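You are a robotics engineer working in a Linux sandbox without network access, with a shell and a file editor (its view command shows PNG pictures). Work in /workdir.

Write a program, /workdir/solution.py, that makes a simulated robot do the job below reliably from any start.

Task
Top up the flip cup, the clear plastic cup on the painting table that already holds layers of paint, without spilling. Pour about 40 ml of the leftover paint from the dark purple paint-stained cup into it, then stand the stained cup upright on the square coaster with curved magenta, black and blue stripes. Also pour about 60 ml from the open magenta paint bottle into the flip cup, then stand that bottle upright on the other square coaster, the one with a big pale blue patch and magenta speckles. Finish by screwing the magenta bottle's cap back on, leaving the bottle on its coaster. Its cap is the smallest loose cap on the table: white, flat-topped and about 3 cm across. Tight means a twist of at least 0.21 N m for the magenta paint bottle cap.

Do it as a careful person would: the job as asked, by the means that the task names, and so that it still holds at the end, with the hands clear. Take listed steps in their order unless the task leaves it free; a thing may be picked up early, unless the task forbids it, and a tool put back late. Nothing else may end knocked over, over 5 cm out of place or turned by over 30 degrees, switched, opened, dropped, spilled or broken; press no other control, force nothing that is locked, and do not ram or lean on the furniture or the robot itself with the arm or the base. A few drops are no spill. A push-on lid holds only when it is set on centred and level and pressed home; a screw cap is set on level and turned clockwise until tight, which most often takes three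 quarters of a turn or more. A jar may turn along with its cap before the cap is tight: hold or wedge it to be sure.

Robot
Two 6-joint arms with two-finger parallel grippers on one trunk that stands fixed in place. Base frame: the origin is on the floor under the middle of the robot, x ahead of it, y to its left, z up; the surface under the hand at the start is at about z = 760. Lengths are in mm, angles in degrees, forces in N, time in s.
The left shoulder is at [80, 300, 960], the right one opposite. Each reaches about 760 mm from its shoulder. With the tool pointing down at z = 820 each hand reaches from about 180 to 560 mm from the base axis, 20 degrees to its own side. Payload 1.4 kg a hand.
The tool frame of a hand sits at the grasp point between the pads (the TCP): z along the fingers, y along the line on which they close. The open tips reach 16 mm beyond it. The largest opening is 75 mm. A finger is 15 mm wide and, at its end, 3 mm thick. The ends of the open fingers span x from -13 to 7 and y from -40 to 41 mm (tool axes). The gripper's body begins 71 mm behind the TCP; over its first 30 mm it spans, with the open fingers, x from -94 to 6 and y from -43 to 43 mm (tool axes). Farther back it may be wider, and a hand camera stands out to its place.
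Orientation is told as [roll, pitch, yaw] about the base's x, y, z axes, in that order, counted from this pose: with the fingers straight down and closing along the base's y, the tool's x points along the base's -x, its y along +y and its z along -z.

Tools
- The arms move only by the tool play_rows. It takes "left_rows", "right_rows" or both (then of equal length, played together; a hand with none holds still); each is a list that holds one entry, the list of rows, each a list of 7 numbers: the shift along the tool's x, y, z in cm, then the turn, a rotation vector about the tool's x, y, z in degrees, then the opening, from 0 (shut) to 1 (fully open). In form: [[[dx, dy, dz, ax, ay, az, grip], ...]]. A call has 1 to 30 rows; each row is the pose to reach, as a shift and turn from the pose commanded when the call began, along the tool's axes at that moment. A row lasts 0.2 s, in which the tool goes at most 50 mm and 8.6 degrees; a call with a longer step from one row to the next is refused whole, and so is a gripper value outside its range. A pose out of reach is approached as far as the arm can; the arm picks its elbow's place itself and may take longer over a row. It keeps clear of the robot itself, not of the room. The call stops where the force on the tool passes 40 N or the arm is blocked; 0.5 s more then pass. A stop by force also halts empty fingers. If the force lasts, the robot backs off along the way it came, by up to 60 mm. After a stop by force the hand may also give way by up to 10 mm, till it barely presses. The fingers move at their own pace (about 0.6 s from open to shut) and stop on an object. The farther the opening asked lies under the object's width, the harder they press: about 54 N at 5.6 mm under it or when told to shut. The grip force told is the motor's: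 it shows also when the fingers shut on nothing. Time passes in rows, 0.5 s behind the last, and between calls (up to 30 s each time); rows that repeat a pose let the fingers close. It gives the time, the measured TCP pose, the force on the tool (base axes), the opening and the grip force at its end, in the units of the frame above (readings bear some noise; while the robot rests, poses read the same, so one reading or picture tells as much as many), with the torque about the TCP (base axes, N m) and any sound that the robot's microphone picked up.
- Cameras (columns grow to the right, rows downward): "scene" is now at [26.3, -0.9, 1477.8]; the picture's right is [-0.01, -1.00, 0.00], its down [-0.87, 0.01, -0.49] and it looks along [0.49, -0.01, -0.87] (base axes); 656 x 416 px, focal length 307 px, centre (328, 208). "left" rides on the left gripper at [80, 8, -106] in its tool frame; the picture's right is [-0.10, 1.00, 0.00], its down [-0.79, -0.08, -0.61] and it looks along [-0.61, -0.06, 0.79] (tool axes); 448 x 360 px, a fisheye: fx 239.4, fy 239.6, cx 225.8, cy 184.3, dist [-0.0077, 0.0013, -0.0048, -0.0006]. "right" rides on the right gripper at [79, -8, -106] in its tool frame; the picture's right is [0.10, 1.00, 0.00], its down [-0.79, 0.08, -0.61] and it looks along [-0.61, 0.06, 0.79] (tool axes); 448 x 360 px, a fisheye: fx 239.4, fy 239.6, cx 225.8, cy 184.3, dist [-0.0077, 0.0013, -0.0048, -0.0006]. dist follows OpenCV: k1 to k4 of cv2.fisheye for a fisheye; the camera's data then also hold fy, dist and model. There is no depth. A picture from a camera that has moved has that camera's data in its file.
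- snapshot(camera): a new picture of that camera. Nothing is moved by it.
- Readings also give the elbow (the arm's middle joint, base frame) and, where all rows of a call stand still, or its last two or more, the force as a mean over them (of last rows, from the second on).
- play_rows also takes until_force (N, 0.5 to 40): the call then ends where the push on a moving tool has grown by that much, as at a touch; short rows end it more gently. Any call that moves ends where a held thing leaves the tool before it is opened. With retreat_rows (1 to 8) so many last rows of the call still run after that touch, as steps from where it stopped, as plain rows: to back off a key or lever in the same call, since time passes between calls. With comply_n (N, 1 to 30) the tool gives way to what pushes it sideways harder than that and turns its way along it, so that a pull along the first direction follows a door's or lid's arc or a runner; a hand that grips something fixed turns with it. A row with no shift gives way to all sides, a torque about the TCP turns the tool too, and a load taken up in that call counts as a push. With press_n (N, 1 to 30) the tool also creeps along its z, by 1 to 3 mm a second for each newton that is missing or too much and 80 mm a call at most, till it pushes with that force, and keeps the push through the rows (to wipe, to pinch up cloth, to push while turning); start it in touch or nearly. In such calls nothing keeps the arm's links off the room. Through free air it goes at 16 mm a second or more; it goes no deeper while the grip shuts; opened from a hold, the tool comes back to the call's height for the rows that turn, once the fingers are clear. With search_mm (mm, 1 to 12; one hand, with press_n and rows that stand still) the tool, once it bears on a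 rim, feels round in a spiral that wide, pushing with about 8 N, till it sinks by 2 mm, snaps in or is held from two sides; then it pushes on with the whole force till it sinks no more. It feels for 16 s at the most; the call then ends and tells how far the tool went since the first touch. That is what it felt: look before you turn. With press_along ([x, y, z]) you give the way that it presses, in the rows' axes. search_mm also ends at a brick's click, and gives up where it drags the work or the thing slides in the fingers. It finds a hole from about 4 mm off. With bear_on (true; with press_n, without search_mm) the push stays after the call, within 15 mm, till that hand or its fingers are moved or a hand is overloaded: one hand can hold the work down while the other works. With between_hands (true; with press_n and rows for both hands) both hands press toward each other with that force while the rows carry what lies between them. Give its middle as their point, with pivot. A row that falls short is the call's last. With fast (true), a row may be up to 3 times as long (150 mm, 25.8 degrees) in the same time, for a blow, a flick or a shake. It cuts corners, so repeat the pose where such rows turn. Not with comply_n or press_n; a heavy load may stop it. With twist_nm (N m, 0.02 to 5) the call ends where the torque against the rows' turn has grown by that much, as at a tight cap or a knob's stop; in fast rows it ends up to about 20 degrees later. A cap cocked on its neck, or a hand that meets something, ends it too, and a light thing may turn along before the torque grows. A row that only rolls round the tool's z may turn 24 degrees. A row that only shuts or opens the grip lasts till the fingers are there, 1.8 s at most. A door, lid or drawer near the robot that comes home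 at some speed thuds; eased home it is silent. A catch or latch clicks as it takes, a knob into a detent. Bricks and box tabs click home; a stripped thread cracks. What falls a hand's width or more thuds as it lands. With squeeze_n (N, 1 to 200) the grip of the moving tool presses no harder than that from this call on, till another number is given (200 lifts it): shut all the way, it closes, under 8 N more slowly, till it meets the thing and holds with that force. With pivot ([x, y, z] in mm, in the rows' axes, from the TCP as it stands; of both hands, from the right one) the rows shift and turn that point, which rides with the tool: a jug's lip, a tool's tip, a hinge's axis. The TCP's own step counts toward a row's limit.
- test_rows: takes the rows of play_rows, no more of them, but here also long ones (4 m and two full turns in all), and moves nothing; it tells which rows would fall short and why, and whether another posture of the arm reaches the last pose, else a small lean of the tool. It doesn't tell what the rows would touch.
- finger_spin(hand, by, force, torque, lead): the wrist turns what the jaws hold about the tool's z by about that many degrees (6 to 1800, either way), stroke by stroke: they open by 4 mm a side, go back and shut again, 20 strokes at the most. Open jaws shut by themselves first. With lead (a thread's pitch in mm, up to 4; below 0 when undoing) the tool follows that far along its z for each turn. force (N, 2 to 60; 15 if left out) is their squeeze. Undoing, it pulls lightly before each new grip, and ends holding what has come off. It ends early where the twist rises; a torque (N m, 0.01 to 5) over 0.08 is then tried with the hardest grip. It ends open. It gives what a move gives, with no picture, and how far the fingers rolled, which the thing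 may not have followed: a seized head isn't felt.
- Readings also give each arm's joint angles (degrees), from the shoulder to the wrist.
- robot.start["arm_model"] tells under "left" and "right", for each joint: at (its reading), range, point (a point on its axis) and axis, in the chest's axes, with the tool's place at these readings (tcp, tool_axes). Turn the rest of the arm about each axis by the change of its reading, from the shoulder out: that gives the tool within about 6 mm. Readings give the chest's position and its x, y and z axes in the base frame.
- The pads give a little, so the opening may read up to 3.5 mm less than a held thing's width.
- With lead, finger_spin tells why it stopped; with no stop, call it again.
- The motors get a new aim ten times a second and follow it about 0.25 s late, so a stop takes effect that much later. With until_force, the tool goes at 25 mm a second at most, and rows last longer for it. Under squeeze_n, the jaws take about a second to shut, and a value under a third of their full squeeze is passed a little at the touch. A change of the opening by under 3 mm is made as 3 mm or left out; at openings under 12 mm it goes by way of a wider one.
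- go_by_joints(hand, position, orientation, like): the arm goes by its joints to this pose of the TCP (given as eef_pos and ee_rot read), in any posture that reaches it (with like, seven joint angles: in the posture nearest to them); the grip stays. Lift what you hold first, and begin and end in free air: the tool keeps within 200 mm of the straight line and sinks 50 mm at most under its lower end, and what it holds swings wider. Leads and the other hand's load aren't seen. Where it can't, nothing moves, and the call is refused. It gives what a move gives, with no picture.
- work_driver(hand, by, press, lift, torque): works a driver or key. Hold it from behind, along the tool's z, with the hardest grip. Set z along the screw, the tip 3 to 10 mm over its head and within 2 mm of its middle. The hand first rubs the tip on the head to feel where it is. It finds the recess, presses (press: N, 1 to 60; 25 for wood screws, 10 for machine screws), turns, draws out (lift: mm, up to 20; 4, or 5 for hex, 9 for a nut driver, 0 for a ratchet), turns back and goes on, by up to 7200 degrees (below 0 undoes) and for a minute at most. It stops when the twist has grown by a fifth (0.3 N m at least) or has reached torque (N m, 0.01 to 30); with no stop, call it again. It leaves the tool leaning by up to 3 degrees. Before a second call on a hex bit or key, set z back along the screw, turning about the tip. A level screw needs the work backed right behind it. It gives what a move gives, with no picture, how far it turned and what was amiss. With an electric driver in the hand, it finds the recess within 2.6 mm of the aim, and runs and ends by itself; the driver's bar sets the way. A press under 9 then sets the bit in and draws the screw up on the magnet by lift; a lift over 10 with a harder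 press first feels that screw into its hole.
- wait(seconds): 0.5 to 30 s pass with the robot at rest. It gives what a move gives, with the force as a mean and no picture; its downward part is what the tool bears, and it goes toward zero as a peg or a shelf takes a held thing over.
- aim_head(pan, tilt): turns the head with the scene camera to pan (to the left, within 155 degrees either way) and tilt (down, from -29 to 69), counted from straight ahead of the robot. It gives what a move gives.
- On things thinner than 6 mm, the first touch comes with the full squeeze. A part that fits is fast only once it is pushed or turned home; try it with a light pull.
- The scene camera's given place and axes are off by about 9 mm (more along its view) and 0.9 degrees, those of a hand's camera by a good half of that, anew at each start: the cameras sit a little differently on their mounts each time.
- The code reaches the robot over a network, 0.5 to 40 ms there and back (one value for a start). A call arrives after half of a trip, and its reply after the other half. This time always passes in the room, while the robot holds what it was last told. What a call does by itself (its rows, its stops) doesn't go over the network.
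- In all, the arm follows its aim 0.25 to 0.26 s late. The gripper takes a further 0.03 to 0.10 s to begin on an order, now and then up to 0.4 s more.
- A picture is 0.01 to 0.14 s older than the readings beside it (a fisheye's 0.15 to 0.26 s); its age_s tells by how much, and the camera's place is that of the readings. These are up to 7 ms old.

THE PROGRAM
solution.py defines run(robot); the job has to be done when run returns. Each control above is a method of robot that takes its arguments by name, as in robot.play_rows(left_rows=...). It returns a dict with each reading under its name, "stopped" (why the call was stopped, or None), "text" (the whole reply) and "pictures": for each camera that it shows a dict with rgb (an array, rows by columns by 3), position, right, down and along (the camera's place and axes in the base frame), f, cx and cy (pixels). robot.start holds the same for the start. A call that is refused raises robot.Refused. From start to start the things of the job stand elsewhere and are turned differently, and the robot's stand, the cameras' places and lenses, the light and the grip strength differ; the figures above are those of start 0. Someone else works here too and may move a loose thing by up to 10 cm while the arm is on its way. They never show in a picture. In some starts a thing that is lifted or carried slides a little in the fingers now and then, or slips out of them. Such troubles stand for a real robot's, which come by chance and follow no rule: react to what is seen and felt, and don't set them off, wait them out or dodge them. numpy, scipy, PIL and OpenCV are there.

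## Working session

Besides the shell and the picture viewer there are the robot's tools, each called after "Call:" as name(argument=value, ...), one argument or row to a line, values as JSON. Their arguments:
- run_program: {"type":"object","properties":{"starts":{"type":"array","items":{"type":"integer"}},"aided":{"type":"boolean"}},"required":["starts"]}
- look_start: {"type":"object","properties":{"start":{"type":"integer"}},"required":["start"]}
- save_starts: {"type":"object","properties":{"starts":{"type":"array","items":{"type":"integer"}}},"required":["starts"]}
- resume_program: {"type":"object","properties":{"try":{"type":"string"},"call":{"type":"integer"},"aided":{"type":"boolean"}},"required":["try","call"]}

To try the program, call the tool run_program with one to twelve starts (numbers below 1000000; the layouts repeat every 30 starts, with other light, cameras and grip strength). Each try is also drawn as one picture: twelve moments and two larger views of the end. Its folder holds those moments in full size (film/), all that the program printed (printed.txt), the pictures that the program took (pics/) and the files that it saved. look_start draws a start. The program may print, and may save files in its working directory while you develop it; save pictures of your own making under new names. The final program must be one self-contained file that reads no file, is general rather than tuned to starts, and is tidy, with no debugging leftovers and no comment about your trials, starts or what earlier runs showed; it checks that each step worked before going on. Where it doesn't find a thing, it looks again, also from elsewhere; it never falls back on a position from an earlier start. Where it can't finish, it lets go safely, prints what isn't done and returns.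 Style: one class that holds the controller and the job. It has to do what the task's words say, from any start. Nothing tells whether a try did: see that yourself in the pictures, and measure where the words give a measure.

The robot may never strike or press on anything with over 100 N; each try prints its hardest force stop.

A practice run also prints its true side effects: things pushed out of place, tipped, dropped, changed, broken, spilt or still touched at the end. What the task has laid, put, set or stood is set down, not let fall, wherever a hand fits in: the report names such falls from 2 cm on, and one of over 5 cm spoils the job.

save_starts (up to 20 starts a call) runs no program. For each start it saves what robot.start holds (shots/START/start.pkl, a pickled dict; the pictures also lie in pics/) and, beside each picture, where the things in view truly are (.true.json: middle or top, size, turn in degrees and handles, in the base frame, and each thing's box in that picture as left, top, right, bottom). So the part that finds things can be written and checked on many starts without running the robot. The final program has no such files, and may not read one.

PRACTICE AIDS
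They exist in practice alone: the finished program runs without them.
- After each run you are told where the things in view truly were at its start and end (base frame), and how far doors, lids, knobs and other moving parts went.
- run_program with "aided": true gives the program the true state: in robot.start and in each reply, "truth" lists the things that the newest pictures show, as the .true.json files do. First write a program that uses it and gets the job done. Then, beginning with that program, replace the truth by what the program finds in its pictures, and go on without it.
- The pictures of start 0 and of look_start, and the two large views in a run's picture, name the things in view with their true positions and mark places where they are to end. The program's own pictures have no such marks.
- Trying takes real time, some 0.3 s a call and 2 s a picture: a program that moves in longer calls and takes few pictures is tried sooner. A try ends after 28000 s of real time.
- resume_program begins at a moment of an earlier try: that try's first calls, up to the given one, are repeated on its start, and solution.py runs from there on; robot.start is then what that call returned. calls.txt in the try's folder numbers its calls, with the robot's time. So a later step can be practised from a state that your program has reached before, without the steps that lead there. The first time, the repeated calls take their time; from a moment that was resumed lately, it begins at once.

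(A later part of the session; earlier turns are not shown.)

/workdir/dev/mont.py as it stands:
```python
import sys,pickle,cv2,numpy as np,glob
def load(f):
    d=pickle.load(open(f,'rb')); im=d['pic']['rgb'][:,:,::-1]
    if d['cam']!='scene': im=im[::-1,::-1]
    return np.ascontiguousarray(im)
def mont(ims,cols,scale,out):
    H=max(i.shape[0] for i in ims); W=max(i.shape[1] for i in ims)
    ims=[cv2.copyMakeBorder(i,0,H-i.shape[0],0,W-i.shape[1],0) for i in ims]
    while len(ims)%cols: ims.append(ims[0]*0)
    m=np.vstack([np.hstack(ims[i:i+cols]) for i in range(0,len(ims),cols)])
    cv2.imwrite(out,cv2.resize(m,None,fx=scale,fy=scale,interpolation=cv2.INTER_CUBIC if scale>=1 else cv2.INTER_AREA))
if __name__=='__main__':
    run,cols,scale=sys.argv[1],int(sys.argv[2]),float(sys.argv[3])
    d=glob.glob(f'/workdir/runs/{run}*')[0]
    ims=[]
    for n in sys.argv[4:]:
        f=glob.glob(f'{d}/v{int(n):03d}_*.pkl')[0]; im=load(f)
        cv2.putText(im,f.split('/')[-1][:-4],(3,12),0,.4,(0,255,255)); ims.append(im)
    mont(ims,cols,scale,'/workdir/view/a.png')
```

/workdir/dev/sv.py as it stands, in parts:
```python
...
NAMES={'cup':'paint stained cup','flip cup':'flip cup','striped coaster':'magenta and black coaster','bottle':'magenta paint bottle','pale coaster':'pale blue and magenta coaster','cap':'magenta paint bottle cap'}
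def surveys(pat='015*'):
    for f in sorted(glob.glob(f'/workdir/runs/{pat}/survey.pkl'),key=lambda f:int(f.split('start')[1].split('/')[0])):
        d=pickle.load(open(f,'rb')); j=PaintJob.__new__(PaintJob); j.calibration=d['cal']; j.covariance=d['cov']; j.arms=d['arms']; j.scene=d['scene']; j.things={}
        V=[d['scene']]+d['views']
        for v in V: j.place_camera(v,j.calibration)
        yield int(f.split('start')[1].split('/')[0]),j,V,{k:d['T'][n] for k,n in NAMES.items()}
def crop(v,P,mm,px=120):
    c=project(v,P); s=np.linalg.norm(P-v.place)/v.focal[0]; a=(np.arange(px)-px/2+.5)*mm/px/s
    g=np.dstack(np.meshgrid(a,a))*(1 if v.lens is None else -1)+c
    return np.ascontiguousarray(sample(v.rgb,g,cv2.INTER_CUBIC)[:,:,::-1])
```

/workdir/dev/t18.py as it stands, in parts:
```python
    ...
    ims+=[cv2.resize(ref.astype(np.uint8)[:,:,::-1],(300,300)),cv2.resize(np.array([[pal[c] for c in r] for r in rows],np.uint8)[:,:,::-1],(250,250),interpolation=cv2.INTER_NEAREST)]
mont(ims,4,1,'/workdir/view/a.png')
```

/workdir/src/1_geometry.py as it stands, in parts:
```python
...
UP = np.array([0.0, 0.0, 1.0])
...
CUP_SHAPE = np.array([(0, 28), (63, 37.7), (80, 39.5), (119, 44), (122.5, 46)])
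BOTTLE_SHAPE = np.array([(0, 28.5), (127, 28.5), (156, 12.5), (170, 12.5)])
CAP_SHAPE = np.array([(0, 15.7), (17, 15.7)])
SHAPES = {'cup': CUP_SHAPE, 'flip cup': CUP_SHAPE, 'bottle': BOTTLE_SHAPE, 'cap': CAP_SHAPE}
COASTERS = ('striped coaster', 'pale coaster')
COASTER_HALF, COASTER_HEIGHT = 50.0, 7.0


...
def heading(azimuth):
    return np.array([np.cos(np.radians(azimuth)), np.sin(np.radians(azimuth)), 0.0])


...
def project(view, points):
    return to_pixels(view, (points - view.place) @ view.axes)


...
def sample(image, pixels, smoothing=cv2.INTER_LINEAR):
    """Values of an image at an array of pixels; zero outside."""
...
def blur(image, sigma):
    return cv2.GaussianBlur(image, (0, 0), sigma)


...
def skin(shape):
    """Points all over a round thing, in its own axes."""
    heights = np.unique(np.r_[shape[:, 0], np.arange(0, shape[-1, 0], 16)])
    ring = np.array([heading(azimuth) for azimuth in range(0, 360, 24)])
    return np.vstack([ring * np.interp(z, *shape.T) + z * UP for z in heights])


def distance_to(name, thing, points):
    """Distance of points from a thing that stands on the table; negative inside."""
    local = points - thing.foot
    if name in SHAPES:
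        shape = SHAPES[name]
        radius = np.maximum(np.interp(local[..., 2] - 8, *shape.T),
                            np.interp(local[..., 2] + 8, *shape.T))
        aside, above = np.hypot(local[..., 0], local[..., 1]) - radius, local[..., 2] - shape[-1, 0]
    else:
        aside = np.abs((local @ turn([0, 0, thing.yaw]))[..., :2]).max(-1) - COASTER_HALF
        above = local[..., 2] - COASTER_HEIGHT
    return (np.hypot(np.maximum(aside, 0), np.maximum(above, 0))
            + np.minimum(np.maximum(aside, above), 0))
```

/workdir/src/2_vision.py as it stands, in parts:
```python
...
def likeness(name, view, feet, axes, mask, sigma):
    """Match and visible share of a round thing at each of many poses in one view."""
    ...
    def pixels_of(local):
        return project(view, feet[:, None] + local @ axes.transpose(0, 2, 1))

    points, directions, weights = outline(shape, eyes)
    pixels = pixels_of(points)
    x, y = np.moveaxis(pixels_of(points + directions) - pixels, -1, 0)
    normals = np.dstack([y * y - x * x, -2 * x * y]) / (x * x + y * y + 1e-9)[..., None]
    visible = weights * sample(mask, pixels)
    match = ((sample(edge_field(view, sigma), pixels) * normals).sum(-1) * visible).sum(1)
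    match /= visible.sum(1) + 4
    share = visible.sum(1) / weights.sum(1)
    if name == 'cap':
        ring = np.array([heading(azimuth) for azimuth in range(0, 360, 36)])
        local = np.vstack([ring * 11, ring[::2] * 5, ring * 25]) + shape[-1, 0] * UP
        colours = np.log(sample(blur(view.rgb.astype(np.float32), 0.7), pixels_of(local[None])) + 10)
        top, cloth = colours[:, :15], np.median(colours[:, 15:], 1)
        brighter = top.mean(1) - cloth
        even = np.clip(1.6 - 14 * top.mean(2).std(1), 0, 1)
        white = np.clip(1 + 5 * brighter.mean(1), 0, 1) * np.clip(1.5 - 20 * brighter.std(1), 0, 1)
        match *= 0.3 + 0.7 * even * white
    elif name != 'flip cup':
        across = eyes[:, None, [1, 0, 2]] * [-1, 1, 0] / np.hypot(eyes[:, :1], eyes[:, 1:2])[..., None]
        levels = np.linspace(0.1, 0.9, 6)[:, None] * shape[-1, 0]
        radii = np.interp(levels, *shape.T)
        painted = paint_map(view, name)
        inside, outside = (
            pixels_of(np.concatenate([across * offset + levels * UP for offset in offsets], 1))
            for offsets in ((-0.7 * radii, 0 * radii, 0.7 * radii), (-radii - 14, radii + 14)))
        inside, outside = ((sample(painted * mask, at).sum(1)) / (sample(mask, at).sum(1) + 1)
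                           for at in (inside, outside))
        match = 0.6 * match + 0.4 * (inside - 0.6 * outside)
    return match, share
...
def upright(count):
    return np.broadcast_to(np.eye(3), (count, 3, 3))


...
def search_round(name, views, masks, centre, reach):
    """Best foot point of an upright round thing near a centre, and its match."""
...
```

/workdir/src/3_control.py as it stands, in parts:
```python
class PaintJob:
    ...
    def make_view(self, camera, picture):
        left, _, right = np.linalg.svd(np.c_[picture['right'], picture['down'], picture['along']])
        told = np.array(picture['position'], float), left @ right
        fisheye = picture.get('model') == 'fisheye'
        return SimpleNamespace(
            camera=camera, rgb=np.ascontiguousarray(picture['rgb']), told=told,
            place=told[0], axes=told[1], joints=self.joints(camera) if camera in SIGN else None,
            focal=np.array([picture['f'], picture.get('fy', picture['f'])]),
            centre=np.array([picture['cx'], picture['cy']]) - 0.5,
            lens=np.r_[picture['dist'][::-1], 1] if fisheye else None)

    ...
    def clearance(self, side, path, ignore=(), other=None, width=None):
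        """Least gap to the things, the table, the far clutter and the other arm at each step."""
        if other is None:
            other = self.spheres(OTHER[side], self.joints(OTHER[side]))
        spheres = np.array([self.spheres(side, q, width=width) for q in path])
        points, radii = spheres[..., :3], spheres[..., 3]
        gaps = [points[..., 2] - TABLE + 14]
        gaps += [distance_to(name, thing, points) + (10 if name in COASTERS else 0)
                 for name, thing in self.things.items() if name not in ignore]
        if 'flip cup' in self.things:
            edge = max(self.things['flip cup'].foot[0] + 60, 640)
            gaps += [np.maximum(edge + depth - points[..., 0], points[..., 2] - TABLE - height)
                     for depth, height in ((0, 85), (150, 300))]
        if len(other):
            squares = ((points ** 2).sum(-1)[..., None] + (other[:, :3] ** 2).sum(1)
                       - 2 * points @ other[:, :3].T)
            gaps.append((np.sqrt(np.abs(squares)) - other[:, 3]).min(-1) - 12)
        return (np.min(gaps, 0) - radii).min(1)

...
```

```bash
cd /workdir/src; python3 - <<'E'
s=open('1_geometry.py').read()
s=s.replace("""SHAPES = {'cup': CUP_SHAPE, 'flip cup': CUP_SHAPE, 'bottle': BOTTLE_SHAPE, 'cap': CAP_SHAPE}
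COASTERS = ('striped coaster', 'pale coaster')
COASTER_HALF, COASTER_HEIGHT = 50.0, 7.0
""","""COASTER_SHAPE = np.array([(0, 62), (7, 62)])
SHAPES = {'cup': CUP_SHAPE, 'flip cup': CUP_SHAPE, 'bottle': BOTTLE_SHAPE, 'cap': CAP_SHAPE,
          'striped coaster': COASTER_SHAPE, 'pale coaster': COASTER_SHAPE}

# The coasters' faces in 1 cm cells, from pale blue (0) over grey or black (2) to magenta (9).
PATTERNS = {
    'striped coaster': ('2353241111', '4443154344', '5320023320', '1123332000', '1478775201',
                        '2678888423', '2323588524', '1123258624', '0455427854', '2411425775'),
    'pale coaster': ('1137886564', '0013674674', '0101344784', '1100245686', '1000122367',
                     '2000001136', '4000100025', '3000000025', '1210000025', '2431101212')}
""")
a=s.index("def distance_to"); s=s[:a]+'''def distance_to(shape, points):
    """Distance of points from an upright round thing at the origin; negative inside."""
    radius = np.maximum(np.interp(points[..., 2] - 8, *shape.T),
                        np.interp(points[..., 2] + 8, *shape.T))
    aside, above = np.hypot(points[..., 0], points[..., 1]) - radius, points[..., 2] - shape[-1, 0]
    return (np.hypot(np.maximum(aside, 0), np.maximum(above, 0))
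            + np.minimum(np.maximum(aside, above), 0))

'''
open('1_geometry.py','w').write(s)
s=open('3_control.py').read()
s=s.replace("""distance_to(name, thing, points) + (10 if name in COASTERS else 0)
                 for name, thing in""","""distance_to(SHAPES[name], points - foot) + (14 if name in PATTERNS else 0)
                 for name, foot in""").replace("self.things['flip cup'].foot[0]","self.things['flip cup'][0]")
s=s.replace("            lens=np.r_[","            edges={}, lens=np.r_[")
open('3_control.py','w').write(s)
E
cd ../dev; cat > t19.py <<'E'
from sv import *
for st,j,V,T in surveys():
    for v in V: v.edges={}
    out=[];t0=time.time()
    for k in NAMES:
        tr=np.array([*T[k]['centre'][:2],760.]); f=search_coaster if k in PATTERNS else search_round
        c=np.array([500,20,760.]); U=[V[i] for i in((0,2,6) if k!='cap' else (0,5,6))]
        p,m=f(k,U,[v.open for v in U],c,(270,400) if k!='cap' else(250,380))
        o=f'{k[:4]} {m:.2f} {np.round(p-tr)[:2]}'
        # runner-up with the thing hidden
        M=[]
        for v in U:
            mk=v.open.copy(); cv2.fillConvexPoly(mk,cv2.convexHull(np.clip(project(v,tr+skin(SHAPES[k])*1.1),-999,1999).astype(np.int32)),0); M.append(mk)
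        o+=f' /{f(k,U,M,c,(270,400) if k!="cap" else(250,380))[1]:.2f}'; out.append(o)
    print(st,' | '.join(out),round(time.time()-t0))
E
python3 t19.py
```

```text
0 cup 0.80 [-5.  5.] /0.39 | flip 0.78 [-118.  298.] /0.78 | stri 0.95 [-7.  6.] /0.68 | bott 0.82 [-4.  3.] /0.20 | pale 0.95 [-7.  6.] /0.74 | cap 0.31 [-81. 488.] /0.31 13
1 cup 0.83 [-3.  2.] /0.32 | flip 0.79 [-100.  165.] /0.79 | stri 0.95 [-5.  1.] /0.73 | bott 0.78 [ 1. -1.] /0.15 | pale 0.95 [-4.  0.] /0.73 | cap 0.31 [-6.  0.] /0.29 12
2 cup 0.83 [-5. -0.] /0.29 | flip 0.77 [-65. 218.] /0.77 | stri 0.96 [-7.  0.] /0.73 | bott 0.77 [-5. -2.] /0.35 | pale 0.96 [-4. -1.] /0.73 | cap 0.47 [-4. -3.] /0.42 10
6 cup 0.83 [ 5. -4.] /0.28 | flip 0.78 [-53. 213.] /0.78 | stri 0.97 [ 2. -3.] /0.69 | bott 0.69 [ 7. -6.] /0.16 | pale 0.96 [ 4. -6.] /0.69 | cap 0.30 [-115.  505.] /0.30 9
7 cup 0.80 [-2.  4.] /0.33 | flip 0.76 [-84. 274.] /0.76 | stri 0.93 [-4. -1.] /0.70 | bott 0.78 [ 0. -0.] /0.14 | pale 0.94 [-3.  1.] /0.71 | cap 0.38 [-2. -1.] /0.29 9
8 cup 0.82 [4. 5.] /0.28 | flip 0.77 [-27. 240.] /0.77 | stri 0.95 [4. 4.] /0.70 | bott 0.77 [3. 6.] /0.23 | pale 0.91 [4. 5.] /0.72 | cap 0.28 [3. 3.] /0.26 11
9 cup 0.84 [-8. -3.] /0.42 | flip 0.81 [-68. 192.] /0.81 | stri 0.97 [-11.  -1.] /0.69 | bott 0.79 [-7. -6.] /0.40 | pale 0.92 [-12.  -3.] /0.72 | cap 0.31 [-126.  507.] /0.31 12
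13 cup 0.80 [-1.  2.] /0.25 | flip 0.74 [-69. 324.] /0.74 | stri 0.96 [0. 2.] /0.69 | bott 0.66 [1. 4.] /0.12 | pale 0.95 [0. 4.] /0.73 | cap 0.42 [0. 2.] /0.30 11
14 cup 0.84 [-4.  1.] /0.22 | flip 0.79 [-34. 178.] /0.79 | stri 0.96 [-3. -2.] /0.71 | bott 0.77 [ 0. -1.] /0.14 | pale 0.96 [-3. -1.] /0.73 | cap 0.32 [-3. -2.] /0.26 10
15 cup 0.75 [-4.  3.] /0.32 | flip 0.68 [ -6. 273.] /0.68 | stri 0.98 [-3.  4.] /0.69 | bott 0.76 [-1.  3.] /0.17 | pale 0.94 [-3.  2.] /0.75 | cap 0.43 [-2.  1.] /0.34 9
16 cup 0.82 [5. 6.] /0.28 | flip 0.77 [-82. 134.] /0.77 | stri 0.97 [2. 5.] /0.71 | bott 0.81 [8. 2.] /0.42 | pale 0.95 [7. 3.] /0.74 | cap 0.35 [4. 1.] /0.32 11
18 cup 0.76 [ 0. -6.] /0.33 | flip 0.70 [ -0. 113.] /0.72 | stri 0.96 [ 2. -9.] /0.72 | bott 0.75 [ 5. -6.] /0.19 | pale 0.95 [ 2. -5.] /0.73 | cap 0.36 [ 5. -7.] /0.36 12
```

```bash
cd /workdir/src; python3 - <<'E'
s=open('2_vision.py').read()
a=s.index("    if name == 'cap':\n        ring"); b=s.index("    elif name != 'flip cup':")
s=s[:a]+'''    if name == 'cap':
        ring = np.array([heading(azimuth) for azimuth in range(0, 360, 20)])
        grey = np.log(blur(view.rgb.mean(-1, dtype=np.float32), 0.6) + 10)
        middle, inner, outer = (sample(grey, pixels_of(ring[None] * radius + shape[-1, 0] * UP))
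                                for radius in (7, 12.5, 18.5))
        side = sample(grey, pixels_of(points[:, -7:] + 8 * UP))
        top = middle.mean(1, keepdims=True)
        uneven = np.c_[middle, inner].std(1, keepdims=True)
        step = (inner - outer) / (0.03 + 2 * uneven)
        step = np.maximum(np.tanh(step), 0.4 * np.tanh(-step)).mean(1)
        shaded = np.tanh((top - side) / (0.06 + 2 * uneven)).mean(1)
        match = np.sqrt(np.maximum(match, 0) * step * (0.6 + 0.4 * shaded))
'''+s[b:]
open('2_vision.py','w').write(s)
E
cd ../dev; cat > t20.py <<'E'
from sv import *
def hide(v,mk,k,p,s=1.1): cv2.fillConvexPoly(mk,cv2.convexHull(np.clip(project(v,p+skin(SHAPES[k])*s),-999,1999).astype(np.int32)),0)
for st,j,V,T in surveys():
    for v in V: v.edges={}
    out=[];t0=time.time()
    P={k:np.array([*T[k]['centre'][:2],760.]) for k in T}
    for k,sets in (('flip cup',((0,2,4,6,8),(0,),(3,),(7,))),('cap',((0,2,4,5,6,8),(0,),(5,),(6,),(8,)))):
      for idx in sets:
        tr=P[k]; U=[V[i] for i in idx]; M=[v.open.copy() for v in U]
        for v,mk in zip(U,M):
            for o in('cup','bottle'): hide(v,mk,o,P[o])
        c,r=(np.array([500,20,760.]),(250,380)) if len(idx)>1 else (tr,120)
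        p,m=search_round(k,U,M,c,r)
        for v,mk in zip(U,M): hide(v,mk,k,tr)
        e=np.linalg.norm(p-tr)
        out.append(f'{m:.2f}/{search_round(k,U,M,c,r)[1]:.2f}'+('*' if e>14 else ' '))
      out.append('|')
    print(st,' '.join(out),round(time.time()-t0))
E
python3 t20.py
```

```text
0 0.65/0.65* 0.41/0.24  0.47/0.24  0.47/0.27  | 0.51/0.56  0.51/0.43  0.66/0.42  0.61/0.40  0.75/0.50  | 13
1 0.56/0.56* 0.44/0.19  0.52/0.32  0.44/0.27  | 0.48/0.43  0.58/0.46  0.70/0.45  0.49/0.35  0.52/0.52* | 14
2 0.59/0.59* 0.43/0.30  0.58/0.38  0.51/0.23  | 0.49/0.62  0.72/0.52  0.74/0.45  0.75/0.34  0.39/0.39* | 15
6 0.65/0.65* 0.38/0.22  0.40/0.31  0.52/0.23  | 0.46/0.41  0.64/0.48  0.61/0.42  0.52/0.34  0.41/0.41* | 15
7 0.57/0.57* 0.39/0.23  0.47/0.26  0.47/0.27  | 0.41/0.33  0.76/0.48  0.73/0.44  0.60/0.43  0.35/0.35* | 12
8 0.42/0.33  0.49/0.26  0.54/0.26  0.45/0.21  | 0.53/0.39  0.61/0.44  0.63/0.43  0.51/0.39  0.36/0.36* | 12
9 0.67/0.67* 0.43/0.31  0.38/0.28  0.45/0.32  | 0.43/0.43  0.55/0.47  0.66/0.45* 0.47/0.47* 0.46/0.46* | 17
13 0.42/0.41  0.42/0.26  0.18/0.14* 0.54/0.24  | 0.56/0.36  0.68/0.49  0.71/0.41  0.74/0.30  0.39/0.39* | 17
14 0.58/0.58* 0.40/0.31  0.48/0.24  0.33/0.19  | 0.37/0.31  0.65/0.49  0.64/0.43  0.54/0.34  0.40/0.40* | 15
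15 0.53/0.53* 0.40/0.28  0.58/0.21  0.43/0.18  | 0.55/0.46  0.61/0.44  0.75/0.44  0.76/0.37  0.77/0.30  | 12
16 0.45/0.40  0.49/0.25  0.53/0.30  0.41/0.24  | 0.59/0.53  0.64/0.45  0.69/0.48  0.73/0.38  0.74/0.35  | 14
18 0.54/0.55* 0.43/0.38  0.28/0.22  0.40/0.18  | 0.41/0.42  0.63/0.51  0.69/0.43  0.73/0.46  0.43/0.43* | 17
```

```bash
cd /workdir/dev; cat > t21.py <<'E'
from sv import *
def hide(v,mk,k,p,s=1.1): cv2.fillConvexPoly(mk,cv2.convexHull(np.clip(project(v,p+skin(SHAPES[k])*s),-999,1999).astype(np.int32)),0)
ims=[]
for st,j,V,T in surveys():
    if st not in(0,2,9,18): continue
    for v in V: v.edges={}
    P={k:np.array([*T[k]['centre'][:2],760.]) for k in T}
    for k,idx in (('flip cup',(0,2,4,6,8)),('cap',(0,2,4,5,6,8))):
        tr=P[k]; U=[V[i] for i in idx]; M=[v.open.copy() for v in U]
        for v,mk in zip(U,M):
            for o in('cup','bottle',k): hide(v,mk,o,P[o])
        p,m=search_round(k,U,M,np.array([500,20,760.]),(250,380)); print(st,k,p,m)
        for q in(p,tr):
          for v,mk in list(zip(U,M))[:5]:
            a,b=likeness(k,v,q[None],upright(1),mk if q is p else v.open,1.); im=crop(v,q+[0,0,SHAPES[k][-1,0]/2],190 if k!='cap' else 90,130); cv2.putText(im,f'{a[0]:.2f} {b[0]:.2f}',(2,12),0,.45,(0,0,255)); ims.append(im)
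mont(ims,10,1,'/workdir/view/a.png')
E
python3 t21.py
```

```text
0 flip cup [472.6 265.1 760. ] 0.6461071181838629
0 cap [ 414.8 -108.   760. ] 0.5560046184338867
2 flip cup [464.1 143.9 760. ] 0.5888951590125435
2 cap [ 365.5 -213.2  760. ] 0.6223554915571395
9 flip cup [544.2 162.4 760. ] 0.6689985547324723
9 cap [ 459.8 -162.   760. ] 0.42910651772672104
18 flip cup [450.9 146.5 760. ] 0.54504440057217
18 cap [ 374.5 -216.4  760. ] 0.42233647501606103
```

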